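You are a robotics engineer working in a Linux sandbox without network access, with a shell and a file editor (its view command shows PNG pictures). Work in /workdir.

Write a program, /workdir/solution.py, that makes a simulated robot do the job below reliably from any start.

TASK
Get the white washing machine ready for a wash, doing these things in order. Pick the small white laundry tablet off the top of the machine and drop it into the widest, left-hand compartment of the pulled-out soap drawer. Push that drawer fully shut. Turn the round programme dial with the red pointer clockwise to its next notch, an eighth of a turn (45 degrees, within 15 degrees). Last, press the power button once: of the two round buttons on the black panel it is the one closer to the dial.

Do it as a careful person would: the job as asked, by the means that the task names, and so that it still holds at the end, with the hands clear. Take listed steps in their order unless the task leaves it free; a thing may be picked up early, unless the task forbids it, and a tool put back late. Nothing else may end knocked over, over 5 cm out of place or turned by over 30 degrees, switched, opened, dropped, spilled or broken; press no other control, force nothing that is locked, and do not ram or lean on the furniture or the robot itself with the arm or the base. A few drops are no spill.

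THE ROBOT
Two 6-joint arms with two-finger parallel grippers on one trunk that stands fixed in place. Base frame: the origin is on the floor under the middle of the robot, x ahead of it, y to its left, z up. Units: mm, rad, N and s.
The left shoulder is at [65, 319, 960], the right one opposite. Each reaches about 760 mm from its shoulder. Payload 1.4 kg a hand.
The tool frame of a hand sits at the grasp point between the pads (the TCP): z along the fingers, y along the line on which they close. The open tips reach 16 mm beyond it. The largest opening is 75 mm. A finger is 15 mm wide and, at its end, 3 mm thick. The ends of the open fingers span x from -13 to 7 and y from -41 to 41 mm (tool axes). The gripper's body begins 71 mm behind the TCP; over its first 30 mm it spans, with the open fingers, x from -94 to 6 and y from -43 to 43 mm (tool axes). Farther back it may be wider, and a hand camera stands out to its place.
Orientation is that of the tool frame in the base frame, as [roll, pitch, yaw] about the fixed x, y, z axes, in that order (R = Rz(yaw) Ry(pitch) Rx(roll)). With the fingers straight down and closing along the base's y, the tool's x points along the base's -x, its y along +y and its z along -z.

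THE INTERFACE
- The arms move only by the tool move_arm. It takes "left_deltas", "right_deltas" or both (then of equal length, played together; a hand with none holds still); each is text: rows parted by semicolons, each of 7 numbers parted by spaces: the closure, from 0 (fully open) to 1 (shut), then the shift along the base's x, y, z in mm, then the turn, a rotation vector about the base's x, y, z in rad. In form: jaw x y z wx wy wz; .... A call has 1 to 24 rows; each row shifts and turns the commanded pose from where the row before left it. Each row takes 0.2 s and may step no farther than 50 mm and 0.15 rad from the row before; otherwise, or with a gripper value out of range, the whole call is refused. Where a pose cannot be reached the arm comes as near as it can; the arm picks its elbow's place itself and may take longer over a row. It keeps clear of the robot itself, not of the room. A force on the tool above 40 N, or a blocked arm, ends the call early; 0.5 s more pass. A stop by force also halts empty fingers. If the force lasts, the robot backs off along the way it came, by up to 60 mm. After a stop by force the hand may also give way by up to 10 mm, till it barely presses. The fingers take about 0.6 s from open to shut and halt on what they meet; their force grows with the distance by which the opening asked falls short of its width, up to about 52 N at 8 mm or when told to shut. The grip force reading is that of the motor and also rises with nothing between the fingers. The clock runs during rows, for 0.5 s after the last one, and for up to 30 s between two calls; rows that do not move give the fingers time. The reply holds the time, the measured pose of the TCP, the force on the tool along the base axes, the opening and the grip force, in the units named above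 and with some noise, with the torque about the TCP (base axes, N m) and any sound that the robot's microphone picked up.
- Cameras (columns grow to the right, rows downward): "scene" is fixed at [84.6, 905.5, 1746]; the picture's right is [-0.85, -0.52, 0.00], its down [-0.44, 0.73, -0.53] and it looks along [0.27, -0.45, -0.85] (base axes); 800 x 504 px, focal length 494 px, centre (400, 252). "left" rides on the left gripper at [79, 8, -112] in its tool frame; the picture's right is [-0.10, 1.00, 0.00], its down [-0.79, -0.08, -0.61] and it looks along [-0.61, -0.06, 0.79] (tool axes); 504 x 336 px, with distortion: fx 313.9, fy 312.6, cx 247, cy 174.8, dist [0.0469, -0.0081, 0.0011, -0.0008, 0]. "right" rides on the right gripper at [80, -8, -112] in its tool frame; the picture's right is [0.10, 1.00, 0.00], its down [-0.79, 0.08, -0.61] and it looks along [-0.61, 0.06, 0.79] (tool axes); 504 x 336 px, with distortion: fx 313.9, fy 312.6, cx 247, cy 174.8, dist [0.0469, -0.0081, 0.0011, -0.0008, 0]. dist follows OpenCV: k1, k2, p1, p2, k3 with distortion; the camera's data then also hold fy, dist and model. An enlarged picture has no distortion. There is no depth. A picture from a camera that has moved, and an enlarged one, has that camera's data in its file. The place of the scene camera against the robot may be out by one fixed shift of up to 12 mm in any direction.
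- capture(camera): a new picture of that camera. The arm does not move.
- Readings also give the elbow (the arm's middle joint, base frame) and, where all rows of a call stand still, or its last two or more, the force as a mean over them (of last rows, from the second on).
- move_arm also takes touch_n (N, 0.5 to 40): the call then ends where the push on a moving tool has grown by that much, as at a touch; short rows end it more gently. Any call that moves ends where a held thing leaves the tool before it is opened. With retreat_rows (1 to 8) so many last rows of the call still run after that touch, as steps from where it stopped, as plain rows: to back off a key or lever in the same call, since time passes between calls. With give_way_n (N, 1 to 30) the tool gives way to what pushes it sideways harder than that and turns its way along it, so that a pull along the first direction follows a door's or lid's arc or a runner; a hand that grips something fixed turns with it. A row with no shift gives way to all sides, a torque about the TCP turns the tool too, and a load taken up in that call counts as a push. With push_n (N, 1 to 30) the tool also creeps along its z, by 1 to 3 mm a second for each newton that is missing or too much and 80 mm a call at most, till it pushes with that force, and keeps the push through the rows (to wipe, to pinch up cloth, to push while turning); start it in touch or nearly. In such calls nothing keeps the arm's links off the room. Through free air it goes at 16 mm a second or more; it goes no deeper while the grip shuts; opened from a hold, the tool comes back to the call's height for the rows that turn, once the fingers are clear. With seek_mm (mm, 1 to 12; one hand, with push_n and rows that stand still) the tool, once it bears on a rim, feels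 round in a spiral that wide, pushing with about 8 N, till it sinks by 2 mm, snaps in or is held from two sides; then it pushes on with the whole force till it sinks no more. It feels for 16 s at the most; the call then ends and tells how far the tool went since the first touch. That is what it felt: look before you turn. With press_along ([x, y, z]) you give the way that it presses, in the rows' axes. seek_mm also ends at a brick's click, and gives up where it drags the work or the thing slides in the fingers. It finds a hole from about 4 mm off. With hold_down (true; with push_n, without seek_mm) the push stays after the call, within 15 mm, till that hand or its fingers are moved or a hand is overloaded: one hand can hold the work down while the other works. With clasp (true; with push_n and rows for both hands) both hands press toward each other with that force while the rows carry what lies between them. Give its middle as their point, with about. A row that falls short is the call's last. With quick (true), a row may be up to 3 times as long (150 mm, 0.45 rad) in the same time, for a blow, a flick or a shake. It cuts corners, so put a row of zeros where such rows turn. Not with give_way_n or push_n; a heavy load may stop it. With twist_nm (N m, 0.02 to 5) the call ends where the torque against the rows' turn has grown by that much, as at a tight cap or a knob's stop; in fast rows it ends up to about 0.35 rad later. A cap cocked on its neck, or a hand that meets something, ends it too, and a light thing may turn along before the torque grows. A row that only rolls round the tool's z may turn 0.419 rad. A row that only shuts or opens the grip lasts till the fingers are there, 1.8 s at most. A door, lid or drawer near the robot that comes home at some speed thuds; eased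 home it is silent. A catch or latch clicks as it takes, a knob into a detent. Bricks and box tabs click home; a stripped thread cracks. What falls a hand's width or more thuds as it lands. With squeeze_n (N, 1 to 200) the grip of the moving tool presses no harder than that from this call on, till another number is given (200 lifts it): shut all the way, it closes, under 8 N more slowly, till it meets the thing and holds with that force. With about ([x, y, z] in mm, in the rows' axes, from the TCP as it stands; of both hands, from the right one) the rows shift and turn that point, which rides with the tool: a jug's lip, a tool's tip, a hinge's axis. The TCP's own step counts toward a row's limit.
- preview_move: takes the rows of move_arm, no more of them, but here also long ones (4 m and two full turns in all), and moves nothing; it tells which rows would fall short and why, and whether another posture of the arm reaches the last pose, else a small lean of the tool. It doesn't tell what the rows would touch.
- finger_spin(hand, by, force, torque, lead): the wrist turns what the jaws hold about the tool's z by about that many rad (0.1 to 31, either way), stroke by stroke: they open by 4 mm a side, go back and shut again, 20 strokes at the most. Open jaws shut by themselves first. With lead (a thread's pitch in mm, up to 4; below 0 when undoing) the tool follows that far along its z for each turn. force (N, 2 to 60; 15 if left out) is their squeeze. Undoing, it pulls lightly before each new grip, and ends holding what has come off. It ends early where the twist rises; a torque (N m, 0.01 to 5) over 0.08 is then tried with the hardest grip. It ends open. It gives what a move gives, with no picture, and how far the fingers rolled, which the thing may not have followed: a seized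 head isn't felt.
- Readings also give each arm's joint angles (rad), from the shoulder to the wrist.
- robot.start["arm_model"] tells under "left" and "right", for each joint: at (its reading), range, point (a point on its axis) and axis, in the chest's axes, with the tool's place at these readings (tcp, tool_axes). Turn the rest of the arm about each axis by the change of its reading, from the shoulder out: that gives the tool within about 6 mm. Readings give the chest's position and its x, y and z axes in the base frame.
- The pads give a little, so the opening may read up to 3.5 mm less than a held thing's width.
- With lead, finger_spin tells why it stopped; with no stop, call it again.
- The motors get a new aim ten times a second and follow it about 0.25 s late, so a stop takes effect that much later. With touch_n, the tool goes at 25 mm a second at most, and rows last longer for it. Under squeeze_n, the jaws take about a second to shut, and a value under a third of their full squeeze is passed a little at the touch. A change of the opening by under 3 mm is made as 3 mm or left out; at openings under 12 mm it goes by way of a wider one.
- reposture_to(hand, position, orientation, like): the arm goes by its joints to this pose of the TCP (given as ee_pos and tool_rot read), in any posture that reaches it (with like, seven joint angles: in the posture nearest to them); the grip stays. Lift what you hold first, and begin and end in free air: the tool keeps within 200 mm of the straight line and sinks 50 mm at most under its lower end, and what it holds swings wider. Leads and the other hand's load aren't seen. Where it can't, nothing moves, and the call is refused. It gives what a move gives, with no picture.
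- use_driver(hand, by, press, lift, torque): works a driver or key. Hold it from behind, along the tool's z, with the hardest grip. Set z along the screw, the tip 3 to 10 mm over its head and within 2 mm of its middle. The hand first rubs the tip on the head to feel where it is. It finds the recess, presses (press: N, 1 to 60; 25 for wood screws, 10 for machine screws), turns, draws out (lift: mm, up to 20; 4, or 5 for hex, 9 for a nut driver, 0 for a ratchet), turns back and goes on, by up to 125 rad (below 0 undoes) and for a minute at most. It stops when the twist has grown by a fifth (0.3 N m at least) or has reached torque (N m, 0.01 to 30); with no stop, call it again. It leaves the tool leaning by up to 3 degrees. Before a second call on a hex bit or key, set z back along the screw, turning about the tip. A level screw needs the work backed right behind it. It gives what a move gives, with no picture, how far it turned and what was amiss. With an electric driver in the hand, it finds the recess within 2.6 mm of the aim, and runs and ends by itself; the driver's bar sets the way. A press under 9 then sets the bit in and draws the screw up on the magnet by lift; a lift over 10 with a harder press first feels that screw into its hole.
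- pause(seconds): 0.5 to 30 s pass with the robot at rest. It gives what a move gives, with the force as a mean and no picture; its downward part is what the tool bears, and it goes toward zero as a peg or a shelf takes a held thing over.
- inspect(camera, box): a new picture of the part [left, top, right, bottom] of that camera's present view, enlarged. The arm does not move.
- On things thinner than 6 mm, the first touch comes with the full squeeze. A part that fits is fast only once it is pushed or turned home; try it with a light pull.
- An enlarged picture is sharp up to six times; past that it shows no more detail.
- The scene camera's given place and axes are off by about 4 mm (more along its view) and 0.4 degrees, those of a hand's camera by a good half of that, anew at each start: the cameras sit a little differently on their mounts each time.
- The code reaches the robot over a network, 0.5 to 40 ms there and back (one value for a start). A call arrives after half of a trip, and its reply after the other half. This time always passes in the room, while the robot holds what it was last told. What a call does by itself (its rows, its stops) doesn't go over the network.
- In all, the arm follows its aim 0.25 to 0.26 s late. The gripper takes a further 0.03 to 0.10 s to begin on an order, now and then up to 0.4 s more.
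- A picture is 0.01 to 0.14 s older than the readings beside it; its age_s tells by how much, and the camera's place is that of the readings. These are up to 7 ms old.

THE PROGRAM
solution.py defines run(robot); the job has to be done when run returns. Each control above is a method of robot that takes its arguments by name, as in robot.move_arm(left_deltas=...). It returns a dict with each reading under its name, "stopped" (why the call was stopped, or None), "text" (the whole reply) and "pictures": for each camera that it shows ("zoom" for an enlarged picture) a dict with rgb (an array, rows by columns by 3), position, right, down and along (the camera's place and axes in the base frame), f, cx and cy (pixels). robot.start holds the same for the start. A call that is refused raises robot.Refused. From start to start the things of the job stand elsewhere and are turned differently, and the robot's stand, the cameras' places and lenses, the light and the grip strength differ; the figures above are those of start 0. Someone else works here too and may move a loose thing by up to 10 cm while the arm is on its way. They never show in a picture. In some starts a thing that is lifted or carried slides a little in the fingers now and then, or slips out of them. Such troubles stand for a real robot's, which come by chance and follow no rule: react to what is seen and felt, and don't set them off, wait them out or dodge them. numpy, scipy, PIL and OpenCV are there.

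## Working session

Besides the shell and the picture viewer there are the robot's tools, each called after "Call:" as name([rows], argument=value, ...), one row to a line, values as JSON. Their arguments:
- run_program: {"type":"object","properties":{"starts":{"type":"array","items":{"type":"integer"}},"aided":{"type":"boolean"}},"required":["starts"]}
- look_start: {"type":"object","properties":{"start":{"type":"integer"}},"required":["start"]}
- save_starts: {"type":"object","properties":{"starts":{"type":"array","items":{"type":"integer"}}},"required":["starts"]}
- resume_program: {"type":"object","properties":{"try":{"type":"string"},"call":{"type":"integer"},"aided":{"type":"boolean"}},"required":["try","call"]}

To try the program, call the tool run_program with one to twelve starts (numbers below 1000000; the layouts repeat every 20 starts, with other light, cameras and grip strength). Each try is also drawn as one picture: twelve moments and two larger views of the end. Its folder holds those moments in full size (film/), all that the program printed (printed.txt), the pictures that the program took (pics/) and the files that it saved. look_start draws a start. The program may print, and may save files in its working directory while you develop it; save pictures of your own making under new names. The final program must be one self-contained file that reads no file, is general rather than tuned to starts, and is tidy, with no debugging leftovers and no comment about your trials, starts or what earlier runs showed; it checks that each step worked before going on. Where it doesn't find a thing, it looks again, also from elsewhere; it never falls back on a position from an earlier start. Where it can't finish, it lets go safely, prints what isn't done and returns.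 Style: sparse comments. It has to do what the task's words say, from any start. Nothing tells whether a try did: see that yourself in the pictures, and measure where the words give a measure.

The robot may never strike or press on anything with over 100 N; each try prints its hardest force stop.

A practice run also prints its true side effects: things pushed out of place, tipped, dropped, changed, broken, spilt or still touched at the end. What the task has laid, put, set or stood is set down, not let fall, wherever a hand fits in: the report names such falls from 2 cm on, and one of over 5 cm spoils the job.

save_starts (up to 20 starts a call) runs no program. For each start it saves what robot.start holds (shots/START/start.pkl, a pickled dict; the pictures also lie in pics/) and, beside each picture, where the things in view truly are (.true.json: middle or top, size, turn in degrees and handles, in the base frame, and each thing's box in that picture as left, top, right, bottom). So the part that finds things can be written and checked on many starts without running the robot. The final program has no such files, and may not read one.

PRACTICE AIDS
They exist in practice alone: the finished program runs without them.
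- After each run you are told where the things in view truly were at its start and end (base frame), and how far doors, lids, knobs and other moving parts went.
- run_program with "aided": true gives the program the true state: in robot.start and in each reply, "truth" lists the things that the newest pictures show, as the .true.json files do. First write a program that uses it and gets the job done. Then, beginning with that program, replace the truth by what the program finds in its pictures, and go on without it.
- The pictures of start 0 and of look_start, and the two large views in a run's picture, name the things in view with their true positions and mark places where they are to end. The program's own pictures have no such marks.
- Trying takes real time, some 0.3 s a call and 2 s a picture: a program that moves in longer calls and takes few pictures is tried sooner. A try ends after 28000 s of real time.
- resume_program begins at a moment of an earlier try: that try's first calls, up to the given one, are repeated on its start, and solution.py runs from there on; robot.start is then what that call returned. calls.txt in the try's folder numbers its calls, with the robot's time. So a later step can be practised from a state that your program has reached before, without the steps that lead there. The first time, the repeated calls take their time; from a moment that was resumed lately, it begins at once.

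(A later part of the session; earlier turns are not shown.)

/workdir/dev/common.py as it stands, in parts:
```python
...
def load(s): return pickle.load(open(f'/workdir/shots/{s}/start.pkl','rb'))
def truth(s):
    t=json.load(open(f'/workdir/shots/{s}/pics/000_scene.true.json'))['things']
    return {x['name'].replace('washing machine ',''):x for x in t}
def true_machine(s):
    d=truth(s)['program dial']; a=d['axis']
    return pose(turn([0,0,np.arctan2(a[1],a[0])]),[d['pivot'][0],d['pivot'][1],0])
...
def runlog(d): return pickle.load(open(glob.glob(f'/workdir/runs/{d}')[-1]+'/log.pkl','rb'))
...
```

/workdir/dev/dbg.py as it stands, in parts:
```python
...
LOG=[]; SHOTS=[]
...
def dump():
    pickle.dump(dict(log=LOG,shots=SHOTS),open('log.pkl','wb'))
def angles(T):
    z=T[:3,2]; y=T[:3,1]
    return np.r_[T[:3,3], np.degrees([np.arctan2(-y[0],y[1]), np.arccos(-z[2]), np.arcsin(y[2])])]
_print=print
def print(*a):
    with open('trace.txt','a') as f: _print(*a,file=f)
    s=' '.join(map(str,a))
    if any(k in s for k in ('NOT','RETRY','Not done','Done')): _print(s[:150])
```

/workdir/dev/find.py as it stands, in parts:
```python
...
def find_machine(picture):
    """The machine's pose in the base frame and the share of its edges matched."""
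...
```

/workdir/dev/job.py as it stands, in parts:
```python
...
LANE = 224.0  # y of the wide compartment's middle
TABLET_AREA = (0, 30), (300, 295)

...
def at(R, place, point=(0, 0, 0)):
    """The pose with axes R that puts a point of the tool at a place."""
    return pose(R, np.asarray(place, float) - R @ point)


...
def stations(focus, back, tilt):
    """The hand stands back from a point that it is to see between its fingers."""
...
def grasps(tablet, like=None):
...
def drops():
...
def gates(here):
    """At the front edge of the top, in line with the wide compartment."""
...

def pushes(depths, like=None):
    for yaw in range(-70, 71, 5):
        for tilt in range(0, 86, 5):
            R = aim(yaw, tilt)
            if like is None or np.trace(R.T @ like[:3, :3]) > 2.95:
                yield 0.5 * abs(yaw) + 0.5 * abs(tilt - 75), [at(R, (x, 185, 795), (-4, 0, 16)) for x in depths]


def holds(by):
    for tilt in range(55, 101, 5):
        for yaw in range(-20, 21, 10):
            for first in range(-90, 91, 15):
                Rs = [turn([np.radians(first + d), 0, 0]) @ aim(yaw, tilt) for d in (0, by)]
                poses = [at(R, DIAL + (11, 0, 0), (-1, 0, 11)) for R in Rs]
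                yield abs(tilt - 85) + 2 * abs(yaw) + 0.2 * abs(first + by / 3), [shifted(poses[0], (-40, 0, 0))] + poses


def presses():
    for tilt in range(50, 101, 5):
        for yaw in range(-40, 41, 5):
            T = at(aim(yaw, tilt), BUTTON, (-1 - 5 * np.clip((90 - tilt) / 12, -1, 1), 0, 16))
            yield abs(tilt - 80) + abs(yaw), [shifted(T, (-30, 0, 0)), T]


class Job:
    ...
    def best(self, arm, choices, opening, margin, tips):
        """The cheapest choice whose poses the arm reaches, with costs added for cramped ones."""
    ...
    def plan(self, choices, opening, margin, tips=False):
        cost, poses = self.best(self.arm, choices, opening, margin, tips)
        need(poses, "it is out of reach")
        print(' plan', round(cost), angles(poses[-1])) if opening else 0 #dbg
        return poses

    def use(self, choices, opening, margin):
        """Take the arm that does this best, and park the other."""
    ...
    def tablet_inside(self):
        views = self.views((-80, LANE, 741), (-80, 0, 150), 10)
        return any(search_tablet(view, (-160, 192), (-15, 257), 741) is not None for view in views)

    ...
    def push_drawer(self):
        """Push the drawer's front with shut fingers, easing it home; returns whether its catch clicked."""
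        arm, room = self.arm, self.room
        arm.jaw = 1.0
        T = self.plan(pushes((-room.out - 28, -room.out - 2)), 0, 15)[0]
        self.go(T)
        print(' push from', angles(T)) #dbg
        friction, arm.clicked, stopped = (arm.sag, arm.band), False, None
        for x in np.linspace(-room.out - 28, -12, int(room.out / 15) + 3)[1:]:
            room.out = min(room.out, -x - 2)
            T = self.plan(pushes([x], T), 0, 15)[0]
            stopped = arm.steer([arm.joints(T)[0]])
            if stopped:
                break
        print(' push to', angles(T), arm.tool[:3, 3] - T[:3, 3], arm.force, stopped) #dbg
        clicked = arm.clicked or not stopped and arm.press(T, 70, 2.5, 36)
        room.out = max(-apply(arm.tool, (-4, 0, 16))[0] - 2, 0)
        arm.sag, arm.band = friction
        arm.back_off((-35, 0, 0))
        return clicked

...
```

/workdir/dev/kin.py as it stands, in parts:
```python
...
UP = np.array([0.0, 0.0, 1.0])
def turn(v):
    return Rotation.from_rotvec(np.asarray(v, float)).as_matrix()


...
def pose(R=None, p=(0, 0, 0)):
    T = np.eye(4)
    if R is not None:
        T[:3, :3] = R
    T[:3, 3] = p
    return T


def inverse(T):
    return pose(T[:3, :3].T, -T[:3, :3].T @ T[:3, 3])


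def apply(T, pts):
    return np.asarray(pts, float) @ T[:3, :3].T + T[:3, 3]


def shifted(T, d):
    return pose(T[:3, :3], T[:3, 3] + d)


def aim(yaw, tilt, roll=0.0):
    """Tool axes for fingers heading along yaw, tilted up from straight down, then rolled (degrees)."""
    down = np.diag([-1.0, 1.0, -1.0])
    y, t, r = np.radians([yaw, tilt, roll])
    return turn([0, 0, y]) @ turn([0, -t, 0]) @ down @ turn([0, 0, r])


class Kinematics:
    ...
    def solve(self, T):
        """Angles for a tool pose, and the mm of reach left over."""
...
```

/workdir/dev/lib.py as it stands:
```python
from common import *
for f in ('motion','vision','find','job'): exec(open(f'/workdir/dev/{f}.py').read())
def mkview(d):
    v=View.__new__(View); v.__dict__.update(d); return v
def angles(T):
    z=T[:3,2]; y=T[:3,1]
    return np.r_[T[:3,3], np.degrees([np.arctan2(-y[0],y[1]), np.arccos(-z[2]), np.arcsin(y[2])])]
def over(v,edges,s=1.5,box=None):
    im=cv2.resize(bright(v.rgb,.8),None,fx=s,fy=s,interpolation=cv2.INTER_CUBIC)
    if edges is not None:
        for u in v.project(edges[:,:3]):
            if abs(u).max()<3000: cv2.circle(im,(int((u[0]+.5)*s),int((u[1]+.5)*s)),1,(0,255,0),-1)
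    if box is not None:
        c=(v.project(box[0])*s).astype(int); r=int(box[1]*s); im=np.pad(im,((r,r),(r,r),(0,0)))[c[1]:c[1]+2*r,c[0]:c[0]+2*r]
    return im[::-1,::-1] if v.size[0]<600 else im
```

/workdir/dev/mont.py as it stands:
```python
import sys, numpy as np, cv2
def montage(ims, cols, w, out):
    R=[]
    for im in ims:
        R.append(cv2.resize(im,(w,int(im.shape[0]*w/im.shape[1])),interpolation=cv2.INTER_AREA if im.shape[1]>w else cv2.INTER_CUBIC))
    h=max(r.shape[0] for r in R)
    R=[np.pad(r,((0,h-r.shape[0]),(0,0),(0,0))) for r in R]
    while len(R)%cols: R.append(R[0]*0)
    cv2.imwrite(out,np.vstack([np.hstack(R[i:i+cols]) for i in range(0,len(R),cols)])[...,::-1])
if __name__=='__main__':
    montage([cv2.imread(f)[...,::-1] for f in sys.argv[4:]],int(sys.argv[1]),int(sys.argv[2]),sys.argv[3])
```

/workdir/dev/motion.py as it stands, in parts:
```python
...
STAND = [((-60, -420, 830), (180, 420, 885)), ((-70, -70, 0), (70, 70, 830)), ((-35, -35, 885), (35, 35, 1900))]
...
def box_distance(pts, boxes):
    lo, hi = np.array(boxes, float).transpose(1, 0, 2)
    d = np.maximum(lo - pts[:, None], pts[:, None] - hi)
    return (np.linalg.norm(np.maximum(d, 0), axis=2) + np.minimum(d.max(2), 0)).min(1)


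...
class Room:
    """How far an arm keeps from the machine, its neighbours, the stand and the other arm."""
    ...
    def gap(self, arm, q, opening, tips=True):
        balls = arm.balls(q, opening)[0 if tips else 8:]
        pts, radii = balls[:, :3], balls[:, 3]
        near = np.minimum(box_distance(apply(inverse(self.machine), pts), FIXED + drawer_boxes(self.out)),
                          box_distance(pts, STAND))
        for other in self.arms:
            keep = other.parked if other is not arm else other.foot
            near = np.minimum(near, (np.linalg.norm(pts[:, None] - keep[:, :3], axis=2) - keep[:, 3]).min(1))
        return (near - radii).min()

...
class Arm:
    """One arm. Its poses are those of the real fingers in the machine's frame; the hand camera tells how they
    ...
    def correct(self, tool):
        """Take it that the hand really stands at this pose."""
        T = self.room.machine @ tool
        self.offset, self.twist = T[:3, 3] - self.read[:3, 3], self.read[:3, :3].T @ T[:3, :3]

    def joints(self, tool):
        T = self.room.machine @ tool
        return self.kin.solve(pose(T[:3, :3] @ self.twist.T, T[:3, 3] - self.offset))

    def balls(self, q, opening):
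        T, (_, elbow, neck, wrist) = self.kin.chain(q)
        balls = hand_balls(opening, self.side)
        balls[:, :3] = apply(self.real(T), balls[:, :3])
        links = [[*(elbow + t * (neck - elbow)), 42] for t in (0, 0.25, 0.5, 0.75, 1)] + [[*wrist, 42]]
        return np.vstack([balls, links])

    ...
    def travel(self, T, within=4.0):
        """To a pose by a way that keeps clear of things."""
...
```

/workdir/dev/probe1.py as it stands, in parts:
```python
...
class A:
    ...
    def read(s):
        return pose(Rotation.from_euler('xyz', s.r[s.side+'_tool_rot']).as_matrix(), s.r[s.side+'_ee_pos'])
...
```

```bash
cd /workdir/runs; cut -c1-330 014_start3/trace.txt | tail -n 30
```

```text
[-221.  188.  811.  -50.    0.    0.] slack 0.55 stand 19 18 gap 4 every row is in reach
[-225.  193.  808.  -50.   25.    0.] slack 0.42 stand 21 18 gap 16 every row is in reach
[-228.  196.  802.  -50.   50.    0.] slack 0.13 stand 22 21 gap 22 every row is in reach
[-225.  192.  809.  -45.   20.    0.] slack 0.42 stand 18 18 gap 13 every row is in reach
[-228.  195.  803.  -45.   45.    0.] slack 0.36 stand 17 18 gap 17 every row is in reach
[-223.  189.  810.  -40.   10.    0.] slack 0.48 stand 18 18 gap 9 every row is in reach
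[-228.  193.  806.  -40.   35.    0.] slack 0.33 stand 13 18 gap 13 every row is in reach
[-230.  195.  800.  -40.   60.    0.] slack 0.12 stand 10 18 gap 10 every row is in reach
[-226.  190.  809.  -35.   20.    0.] slack 0.39 stand 14 18 gap 14 every row is in reach
[-230.  193.  803.  -35.   45.    0.] slack 0.26 stand 6 18 gap 6 every row is in reach
[-221.  187.  811.  -30.    0.    0.] slack 0.6 stand 22 18 gap 4 every row is in reach
[-227.  190.  808.  -30.   25.    0.] slack 0.34 stand 10 18 gap 10 every row is in reach
[-222.  187.  811.  -25.    0.    0.] slack 0.62 stand 24 18 gap 4 every row is in reach
[-227.  189.  808.  -25.   25.    0.] slack 0.32 stand 8 18 gap 8 every row is in reach
[-224.  187.  810.  -20.   10.    0.] slack 0.49 stand 18 18 gap 9 every row is in reach
[-223.  186.  811.  -15.    5.    0.] slack 0.57 stand 23 18 gap 6 every row is in reach
[-225.  186.  810.  -10.   10.    0.] slack 0.5 stand 15 30 gap 9 every row is in reach
[-226.  186.  809.   -5.   15.    0.] slack 0.42 stand 1 30 gap 1 every row is in reach
[-222.  185.  811.    5.   nan    0.] slack 0.68 stand 30 30 gap 4 every row is in reach
[-223.  184.  811.   10.    5.    0.] slack 0.6 stand 21 30 gap 6 every row is in reach
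[-224.  183.  810.   15.   10.    0.] slack 0.52 stand 11 30 gap 9 every row is in reach
[-226.  182.  809.   20.   15.    0.] slack 0.43 stand 1 30 gap 1 every row is in reach
[-221.  183.  811.   30.    0.    0.] slack 0.7 stand 29 30 gap 4 every row is in reach
[-222.  182.  811.   35.    5.    0.] slack 0.62 stand 21 30 gap 6 every row is in reach
[-223.  181.  810.   40.   10.    0.] slack 0.54 stand 11 30 gap 9 every row is in reach
[-224.  179.  809.   45.   15.    0.] slack 0.46 stand 1 30 gap 1 every row is in reach
[-220.  182.  811.   55.    0.    0.] slack 0.69 stand 29 30 gap 4 every row is in reach
[-221.  180.  811.   60.    5.    0.] slack 0.62 stand 21 30 gap 7 every row is in reach
[-221.  179.  810.   65.   10.    0.] slack 0.56 stand 13 30 gap 10 every row is in reach
[-220.  180.  811.   70.    5.    0.] slack 0.62 stand 23 30 gap 8 every row is in reach
```

```bash
cd /workdir/dev; head -n 8 ../runs/014_start3/trace.txt | cut -c1-200; cat > exp1.py <<'E'

def run(robot):
    job=Job(robot); job.find_machine(); room=job.room
    job.use(pushes((-218,-192)),0,15); arm=job.arm
    job.tablet_inside(); arm.jaw=1.0
    T=job.plan(pushes((-room.out-28,-room.out-2)),0,15)[0]; print(angles(T),np.degrees(arm.joints(T)[0]))
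    print(arm.travel(T))
    for l in LOG[-11:]: print(angles(l['tool']),np.degrees(l['q']),np.degrees(l['sag']),l['force'])
    print(arm.reply['text'])
    dump()
E
sed -i 's/np.arccos(-z\[2\])/np.arccos(np.clip(-z[2],-1,1))/' dbg.py lib.py
cat kin.py dbg.py motion.py vision.py find.py job.py exp1.py > ../solution.py
```

```text
machine 0.88 [442.2 515.7   0.   45.2]
 use left [63. inf]
  look 0 0.74 131 by [ 6.4 -9.6 -1.1] [-2.7 -0.7  3.7] at [-153.4  214.3  889.3    3.6   10.8   -2.5] 
  colour [82.1 82.9 80.2] 195.0 True
  search 0.65 [-18.  199.  741.    2.5]
  look 2 0.84 174 by [ 0.3 -1.6 -1. ] [-0.1 -0.3  0.1] at [-172.7  177.6  900.7    0.2   10.5   -0.1] 
  colour [100.9  99.7  94.2] 185.0 True
  search 0.52 [-112.6  196.5  741.    -0. ]
```

Call:
run_program(starts=[3], aided=true)

```text
start 3: the program ran to its end; ended at 31 s after 19 calls; force stops 0; side effects: none; picture: runs/015_start3/film.png
truly, at the start (base frame, mm): laundry tablet middle [337.0, 770.0, 858.0], turned -54.0 degrees; washing machine soap drawer inside top [214.0, 616.0, 741.0], turned -45.0 degrees; washing machine soap drawer middle [229.0, 569.0, 770.0], slid to 190.0 (shut 0.0, open 200.0); washing machine program dial middle [426.0, 511.0, 776.0], turned to 0.0 degrees (shut 0.0, open 315.0); washing machine power button middle [541.0, 407.0, 760.0], slid to -0.0 (shut 0.0, open 2.0)
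truly, at the end (base frame, mm): laundry tablet middle [337.0, 770.0, 858.0], turned -54.0 degrees; washing machine soap drawer inside top [214.0, 616.0, 741.0], turned -45.0 degrees; washing machine soap drawer middle [229.0, 569.0, 770.0], slid to 190.0 (shut 0.0, open 200.0); washing machine program dial middle [426.0, 511.0, 776.0], turned to 0.0 degrees (shut 0.0, open 315.0); washing machine power button middle [541.0, 407.0, 760.0], slid to -0.0 (shut 0.0, open 2.0)
truly, parts that move: washing machine soap drawer slides from 0 (shut) to 200 (open) mm: 190 at the start, 190 to 190 on the way, 190 at the end; washing machine program dial turns from 0 (shut) to 315 (open) degrees: 0 at the start, 0 to 0 on the way, 0 at the end; washing machine power button slides from 0 (shut) to 2 (open) mm: -0 at the start, -0 to -0 on the way, -0 at the end
```

```bash
cd /workdir/runs; cut -c1-200 015_start3/trace.txt | tail -n 33 | head -n 23
```

```text
[-254.4  193.6  867.1  -32.3   35.5  -17.5] [ 90.4  -6.4 124.8  68.8 -33.1  78.2] [ 0.1 -0.1 -0.1 -0.  -0.1  0.2] [1.4, 0.3, 1.2]
[-266.   177.9  854.9  -30.7   40.5  -18.7] [ 94.4  -8.8 131.5  65.8 -38.   80.1] [ 3.4  3.4  3.4 -3.4 -3.4  3.4] [1.9, -1.3, 1.0]
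[-266.   177.7  854.9  -30.7   40.4  -18.7] [ 94.3  -8.8 131.5  65.7 -38.   80. ] [ 3.4  3.4  3.4 -3.4 -3.4  3.4] [0.7, 1.9, 1.1]
[-266.   177.7  854.8  -30.7   40.4  -18.7] [ 94.3  -8.8 131.5  65.7 -38.   80. ] [ 3.4  3.4  3.4 -3.4 -3.4  3.4] [0.1, 1.3, 0.0]
[-266.   177.7  854.8  -30.7   40.4  -18.7] [ 94.3  -8.8 131.5  65.7 -38.   80. ] [ 3.4  3.4  3.4 -3.4 -3.4  3.4] [-0.8, 0.6, 1.2]
[-266.   177.7  854.8  -30.7   40.4  -18.7] [ 94.3  -8.8 131.5  65.7 -38.   80. ] [ 3.4  3.4  3.4 -3.4 -3.4  3.4] [0.2, 1.6, 0.3]
[-266.1  177.7  854.8  -30.7   40.4  -18.7] [ 94.3  -8.8 131.6  65.7 -38.   80. ] [ 3.4  3.4  3.4 -3.4 -3.4  3.4] [0.4, 1.7, -0.2]
[-266.1  177.7  854.8  -30.7   40.4  -18.7] [ 94.3  -8.8 131.6  65.7 -38.   80. ] [ 3.4  3.4  3.4 -3.4 -3.4  3.4] [-0.8, 0.8, 0.4]
[-266.1  177.7  854.8  -30.7   40.4  -18.7] [ 94.3  -8.8 131.6  65.7 -38.   80. ] [ 3.4  3.4  3.4 -3.4 -3.4  3.4] [0.2, 1.2, -0.1]
[-266.   177.6  854.8  -30.7   40.4  -18.7] [ 94.3  -8.8 131.6  65.7 -38.   80. ] [ 3.4  3.4  3.4 -3.4 -3.4  3.4] [-0.7, 1.5, 0.3]
[-266.1  177.5  854.8  -30.7   40.4  -18.7] [ 94.3  -8.9 131.6  65.7 -38.   80. ] [ 3.4  3.4  3.4 -3.4 -3.4  3.4] [-0.4, 1.9, -0.4]
time: 30.7
left_ee_pos: [116.6, 454.8, 856.3]
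left_tool_rot: [-2.831, 0.611, -2.742]
left_contact_force: [-0.4, 1.9, -0.4]
left_mean force: [-0.2, 0.98, 0.46]
left_wrist_torque: [-0.02, 0.09, 0.02]
left_width: 0.0
left_finger_force: 45.0
left_joint angles: [-1.646, -0.154, 0.0, 2.536, 0.906, 0.908, -1.396]
left_elbow: [62.0, 280.0, 1221.1]
right_ee_pos: [396.7, -302.2, 884.8]
right_tool_rot: [-3.136, -0.002, -3.138]
```

```bash
cd /workdir/dev; cat > off.py <<'E'
from lib import *
class Fake:
    def __init__(s,st): s.start=load(st)
def mkjob(st,M=None):
    j=Job(Fake(st)); j.room=Room(true_machine(st) if M is None else M)
    for s in ('left','right'): Arm(j.robot,s,j.room)
    return j
def setarm(a,l): a.read=l['read']; a.q=l['q']; a.correct(l['tool'])
E
python - <<'E'
from off import *
L=runlog('015_start3')['log']; j=mkjob(3,pose(turn([0,0,np.radians(45.2)]),(442.2,515.7,0))); a=j.room.arms[0]
for l in L[-11],L[-1]:
    b=a.balls(l['q'],0); d=box_distance(b[:,:3],STAND)-b[:,3]; print(d.round(), b[d.argmin()])
    print((np.linalg.norm(b[:,:3]-a.foot[0,:3],axis=1)-b[:,3]-45).min())
E
python mont.py 2 800 /tmp/a.png ../runs/015_start3/film/11* ../shots/8/pics/000_scene.png
```

```text
[ 47.  51.  50.  54.  47.  54.  51.  59.  43.  50.  50.  65.  93.  58.  67.  68.  92. 107.  58.  72.  95.  77.  90. 111.  96. 108. 128. 101.  90.  73.  47. 215. 265.
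 235. 208. 194. 125.] [ 99.52 469.58 893.74   7.  ]
90.58317559162376
[ 28.  32.  31.  35.  27.  34.  32.  39.  22.  28.  24.  44.  75.  37.  46.  43.  69.  87.  36.  45.  68.  57.  66.  86.  79.  87. 106.  76.  58.  39.  10. 204. 256.
 226. 192. 170.  98.] [-23.86 443.56 899.12  17.  ]
70.59010356366588
```

View /tmp/a.png

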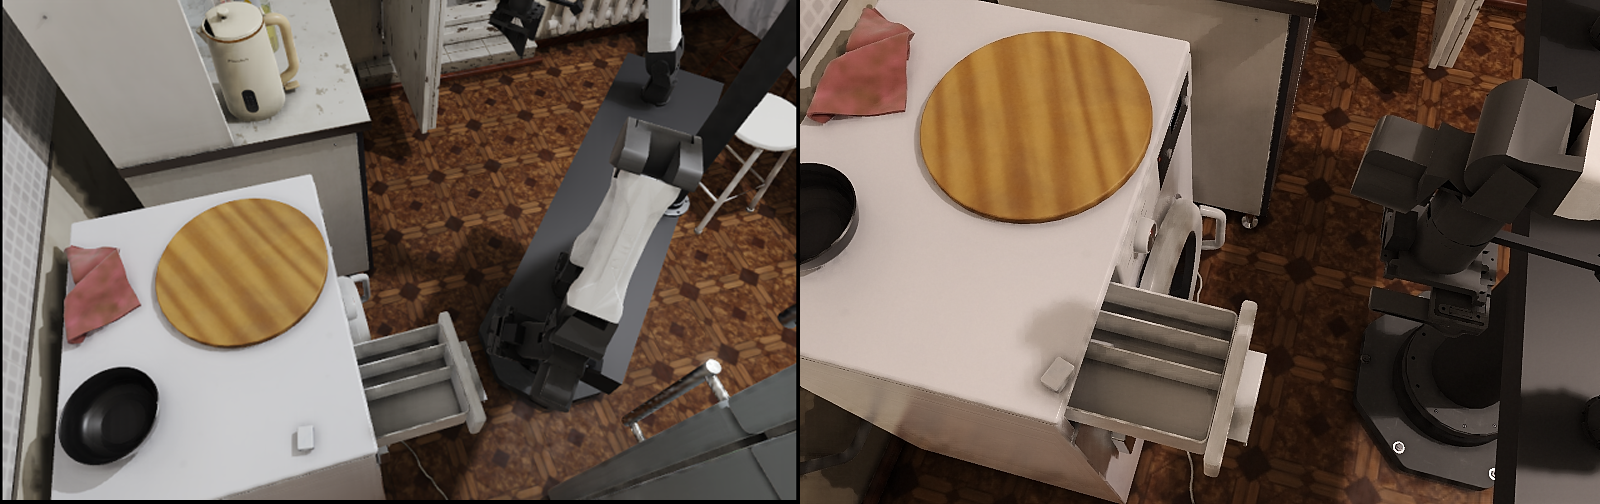

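```bash
cd /workdir/dev; tail -n 36 ../runs/015_start3/trace.txt | head -n 4 | cut -c1-200; tail -n 4 ../runs/015_start3/trace.txt; python - <<'E'
from off import *
L=runlog('015_start3')['log']; j=mkjob(3,pose(turn([0,0,np.radians(45.2)]),(442.2,515.7,0))); a=j.room.arms[0]
print(np.degrees(a.kin.low),np.degrees(a.kin.high)); print(j.robot.start['arm_model']['left']['range'])
for l in L[-12:-9]: print(np.degrees(a.kin.solve(l['aimed'])[0]),l['aimed'][:3,3],np.degrees(l['q']),l['read'][:3,3],l['time'])
print([k for k in j.robot.start])
E
```

```text
  search 0.56 [-104.4  209.9  741.     1.1]
[-229.8  194.9  800.9  -40.    55.     0. ] [102.4   6.8 141.1  38.3 -54.1 103.2]
False
[-254.4  193.6  867.1  -32.3   35.5  -17.5] [ 90.4  -6.4 124.8  68.8 -33.1  78.2] [ 0.1 -0.1 -0.1 -0.  -0.1  0.2] [1.4, 0.3, 1.2]
right_elbow: [199.0, -300.1, 1196.0]
left joints allow a turn about the tool's z of: [0.524, -1.222]
chest position: [-0.1, 0.2, 960.0]
chest axes: [[1.0, 0.0, 0.0], [0.0, 1.0, 0.0], [0.0, 0.0, 1.0]]
[-173.01  -88.    -11.76  -74.24  -88.   -118.01] [147.99 118.   161.24 101.76  88.   117.99]
[[-2.58309, 3.01942], [-1.53589, 2.05949], [0.0, 0.0], [0.03491, 3.05433], [-1.53589, 1.53589], [0.03491, 3.10669], [-2.05949, 2.05949]]
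[ 46.78  -9.24 112.07  68.47   2.04   5.58] [200.76 464.92 920.61] [ 46.83  -8.48 111.53  68.26   1.76   5.65] [203.4 466.9 920.2] 17.2
[102.78   7.32 141.63  37.86 -54.67 103.78] [130.59 490.32 800.87] [ 90.4   -6.41 124.79  68.82 -33.09  78.21] [113.4 474.4 868.6] 23.0
[107.56  11.91 146.28  33.11 -59.28 108.4 ] [132.58 473.8  790.29] [ 94.41  -8.78 131.52  65.76 -38.    80.11] [116.4 455.1 856.4] 24.0
['stopped', 'text', 'time', 'left_ee_pos', 'left_tool_rot', 'left_contact_force', 'left_wrist_torque', 'left_width', 'left_finger_force', 'left_joint angles', 'left_elbow', 'right_ee_pos', 'right_tool_rot', 'right_contact_force', 'right_wrist_torque', 'right_width', 'right_finger_force', 'right_joint angles', 'right_elbow', 'chest position', 'chest axes', 'pictures', 'arm_model']
```

```bash
cd /workdir/dev; python - <<'E'
s=open('motion.py').read()
s=s.replace("box_distance(pts, STAND))","box_distance(pts, STAND) - 28)")
open('motion.py','w').write(s)
s=open('job.py').read()
i=s.index('def pushes'); j=s.index('def holds')
s=s[:i]+'''def pushes(depths, like=None):
    """Against the drawer's front, above its lip; like is the pose a step before."""
    lanes = (185, 220, 255) if like is None else [apply(like, TIP)[1]]
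    for yaw in range(-70, 71, 5):
        for tilt in range(0, 86, 5):
            R = aim(yaw, tilt)
            if like is None or np.trace(R.T @ like[:3, :3]) > 2.96:
                for y in lanes:
                    yield 0.5 * abs(yaw) + 0.4 * abs(tilt - 75) + 0.1 * (y - 185), [at(R, (x, y, 795), TIP) for x in depths]


'''+s[j:]
s=s.replace("apply(arm.tool, (-4, 0, 16))","apply(arm.tool, TIP)").replace("TABLET_AREA =","TIP = (-4, 0, 16)\nTABLET_AREA =")
open('job.py','w').write(s)
E
cat > t9.py <<'E'
from off import *
import lib
rng=np.random.default_rng(int(sys.argv[2])); 
def f(c,P): return '   --none--   ' if P is None else '%3.0f(%3.0f,%2.0f,%3.0f)'%(c,*angles(P[-1])[3:5],angles(P[-1])[2 if P[-1][2,3]>830 or P[-1][1,3]>190 else 5])
for st in eval(sys.argv[1]):
    j=mkjob(st); room=j.room; t=truth(st)['laundry tablet']
    tab=inverse(room.machine)@pose(turn([0,0,np.radians(t['yaw'])]),np.array(t['centre'])-8*UP)
    if int(sys.argv[2]):
        for a in room.arms: a.offset=rng.normal(0,6,3); a.twist=turn(np.radians(rng.normal(0,2.5,3)))
    def both(ch,*a):
        ch=list(ch); r=[j.best(x,ch,*a) for x in room.arms]; k=int(r[1][0]<r[0][0]); return room.arms[k],r[k]
    a,g=both(grasps(tab),68,12,False); o=[f'{st:2d} {a.side[0]} ({tab[0,3]:3.0f},{tab[1,3]:3.0f}) grasp',f(*g)]
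    if g[1]: o+=['gate',f(*j.best(a,gates(shifted(g[1][1],17*UP)),30,8,False))]
    o+=['drop',f(*j.best(a,drops(),38,8,True)),'peek',f(*j.best(a,stations(np.array((-80,LANE,741)),(-80,0,150),10),75,35,True))]
    c,P=j.best(a,pushes((-218,-192)),0,15,False); o+=['push',f(c,P)]
    if P:
        T=P[0]; worst=0
        for x in np.linspace(-218,-12,15)[1:]:
            room.out=min(room.out,-x-2); c,P=j.best(a,pushes([x],T),0,15,False); worst=max(worst,c)
            if not P: break
            T=P[0]
        o+=['y%.0f w%.0f'%(apply(T,TIP)[1],worst),f(c,P)]
    room.out=0
    o+=['gap',f(*j.best(a,stations(np.array((0,110,820)),(-75,0,60),30),75,35,True))]
    a,g=both(holds(45),75,10,False); o+=['dial',a.side[0],f(*g)]
    a,g=both(presses(),75,10,False); o+=['btn',a.side[0],f(*g)]
    print(' '.join(o).replace('( ','(').replace(', ',',').replace('  ',' '),flush=True)
E
(python t9.py 'range(0,10)' 0 > /tmp/o1 &  python t9.py 'range(10,20)' 0 >/tmp/o2; wait; cat /tmp/o1 /tmp/o2)
```

```text
 0 l (88,282) grasp  5(16,34,869) gate  6(15,35,886) drop 17(-0,25,796) peek  0(-0,10,891) push 11(-0,65,798) y255 w11  7(-0,75,795) gap  0(-0,30,880) dial l 26(-0,78,60) btn l  5(-0,75, 0)
 1 l (23,270) grasp 30(-28,67,863) gate 11(-25,65,880) drop 25(-0,30,796) peek  5(-0,15,891) push  2(-0,70, 0) y185 w2  0(-0,75, 0) gap  5(-0,35,880) dial l  0(-0,86,30) btn r  0(-0,80, 0)
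 2 r (28,155) grasp  9( 4,49,867) gate 22(10,65,884) drop 45(-0,55,804) peek 39(10,35,891) push  0(-0,75, 0) y185 w0  0(-0,75, 0) gap  0(-0,30,880) dial r 10(-0,80,15) btn r 20(-0,60, 0)
 3 l (110,246) grasp  9(-8,31,869) gate  5(-5,30,886) drop 17(-0,25,796) peek  0(-0,10,891) push 31(-25,60,800) y255 w22  9(-0,70,797) gap  5(-0,25,880) dial l 26(-0,78,60) btn l  5(-0,75, 0)
 4 r (157,168) grasp 62(28,52,866) gate 11(25,50,883) drop 39(-0,55,804) peek 32(10,30,891) push  0(-0,75, 0) y185 w0  0(-0,75, 0) gap  0(-0,30,880) dial r 12(-0,80, 0) btn r 25(-0,55, 0)
 5 l (30,160) grasp 14(-12,58,865) gate  6(-10,60,882) drop 25(-0,30,796) peek  5(-0,15,891) push  2(-0,70, 0) y185 w2  0(-0,75, 0) gap  5(-0,35,880) dial l  0(-0,86,30) btn r  0(-0,80, 0)
 6 l (125,232) grasp 24(-0,58,865) gate  2(-0,60,882) drop 17(-0,25,796) peek  0(-0,10,891) push  8(-0,55, 0) y185 w6  0(-0,75, 0) gap  0(-0,30,880) dial l 10(-0,81,30) btn l  0(-0,80, 0)
 7 l (105,269) grasp 28(16,67,863) gate  7(15,65,880) drop 19(-0,30,796) peek  0(-0,10,891) push  6(-0,60, 0) y185 w4  0(-0,75, 0) gap  0(-0,30,880) dial l  2(-0,86,30) btn l  0(-0,80, 0)
 8 l (18,242) grasp 18(-16,46,867) gate  9(-15,50,884) drop 19(-0,30,796) peek  0(-0,10,891) push  6(-0,60, 0) y185 w4  0(-0,75, 0) gap  0(-0,30,880) dial l  2(-0,86,30) btn l  0(-0,80, 0)
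 9 l (128,230) grasp 30( 8,55,866) gate  5( 5,55,883) drop 17(-0,25,796) peek  0(-0,10,891) push  8(-0,55, 0) y185 w6  0(-0,75, 0) gap  0(-0,30,880) dial l 10(-0,81,30) btn l  0(-0,80, 0)
10 l (68,172) grasp 21(-28,61,865) gate 11(-25,60,882) drop 19(-0,30,796) peek  0(-0,10,891) push  6(-0,60, 0) y185 w4  0(-0,75, 0) gap  0(-0,30,880) dial l  2(-0,86,30) btn l  0(-0,80, 0)
11 l (122,183) grasp 12(-28,31,869) gate 11(-25,30,886) drop 17(-0,25,796) peek  0(-0,10,891) push 31(-25,60,800) y255 w22  9(-0,70,797) gap  5(-0,25,880) dial l 26(-0,78,60) btn l  5(-0,75, 0)
12 l (43,234) grasp 20( 4,61,865) gate  3( 5,60,882) drop 25(-0,30,796) peek  5(-0,15,891) push  2(-0,70, 0) y185 w2  0(-0,75, 0) gap  5(-0,35,880) dial l  0(-0,86,30) btn r  0(-0,80, 0)
13 l (49,268) grasp 24(16,64,864) gate  6(15,65,881) drop 25(-0,30,796) peek  5(-0,15,891) push  2(-0,70, 0) y185 w2  0(-0,75, 0) gap  5(-0,35,880) dial l  0(-0,86,30) btn r  0(-0,80, 0)
14 l (131,193) grasp  8(48,31,869) gate 17(45,30,886) drop 17(-0,25,796) peek  0(-0,10,891) push 17(-0,55,801) y255 w15  7(-0,75,795) gap  0(-0,30,880) dial l 49(-0,76,60) btn l 10(-0,70, 0)
15 l (29,225) grasp 21(12,58,865) gate  6(10,60,882) drop 25(-0,30,796) peek  5(-0,15,891) push  2(-0,70, 0) y185 w2  0(-0,75, 0) gap 10(-0,40,880) dial l  0(-0,86,30) btn r  0(-0,80, 0)
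16 r (103,160) grasp 48(28,64,864) gate 29(35,70,881) drop 75(30,60,820) peek 66(30,45,891) push  5(10,75, 0) y185 w5  5( 5,80, 0) gap 16(10,35,880) dial r  2(-0,86,30) btn r 10(-0,70, 0)
17 l (27,220) grasp 15(20,58,865) gate  9(20,60,882) drop 25(-0,30,796) peek  5(-0,15,891) push  2(-0,70, 0) y185 w2  0(-0,75, 0) gap  5(-0,35,880) dial l  0(-0,86,30) btn r  0(-0,80, 0)
18 l (43,231) grasp 12(-0,61,865) gate  1(-0,60,882) drop 25(-0,30,796) peek  5(-0,15,891) push  2(-0,70, 0) y185 w2  0(-0,75, 0) gap  5(-0,35,880) dial l  0(-0,86,30) btn r  0(-0,80, 0)
19 l (65,194) grasp 45(-0,64,864) gate  1(-0,65,881) drop 25(-0,30,796) peek  5(-0,15,891) push  2(-0,70, 0) y185 w2  0(-0,75, 0) gap  5(-0,35,880) dial l  0(-0,86,30) btn r  0(-0,80, 0)
```

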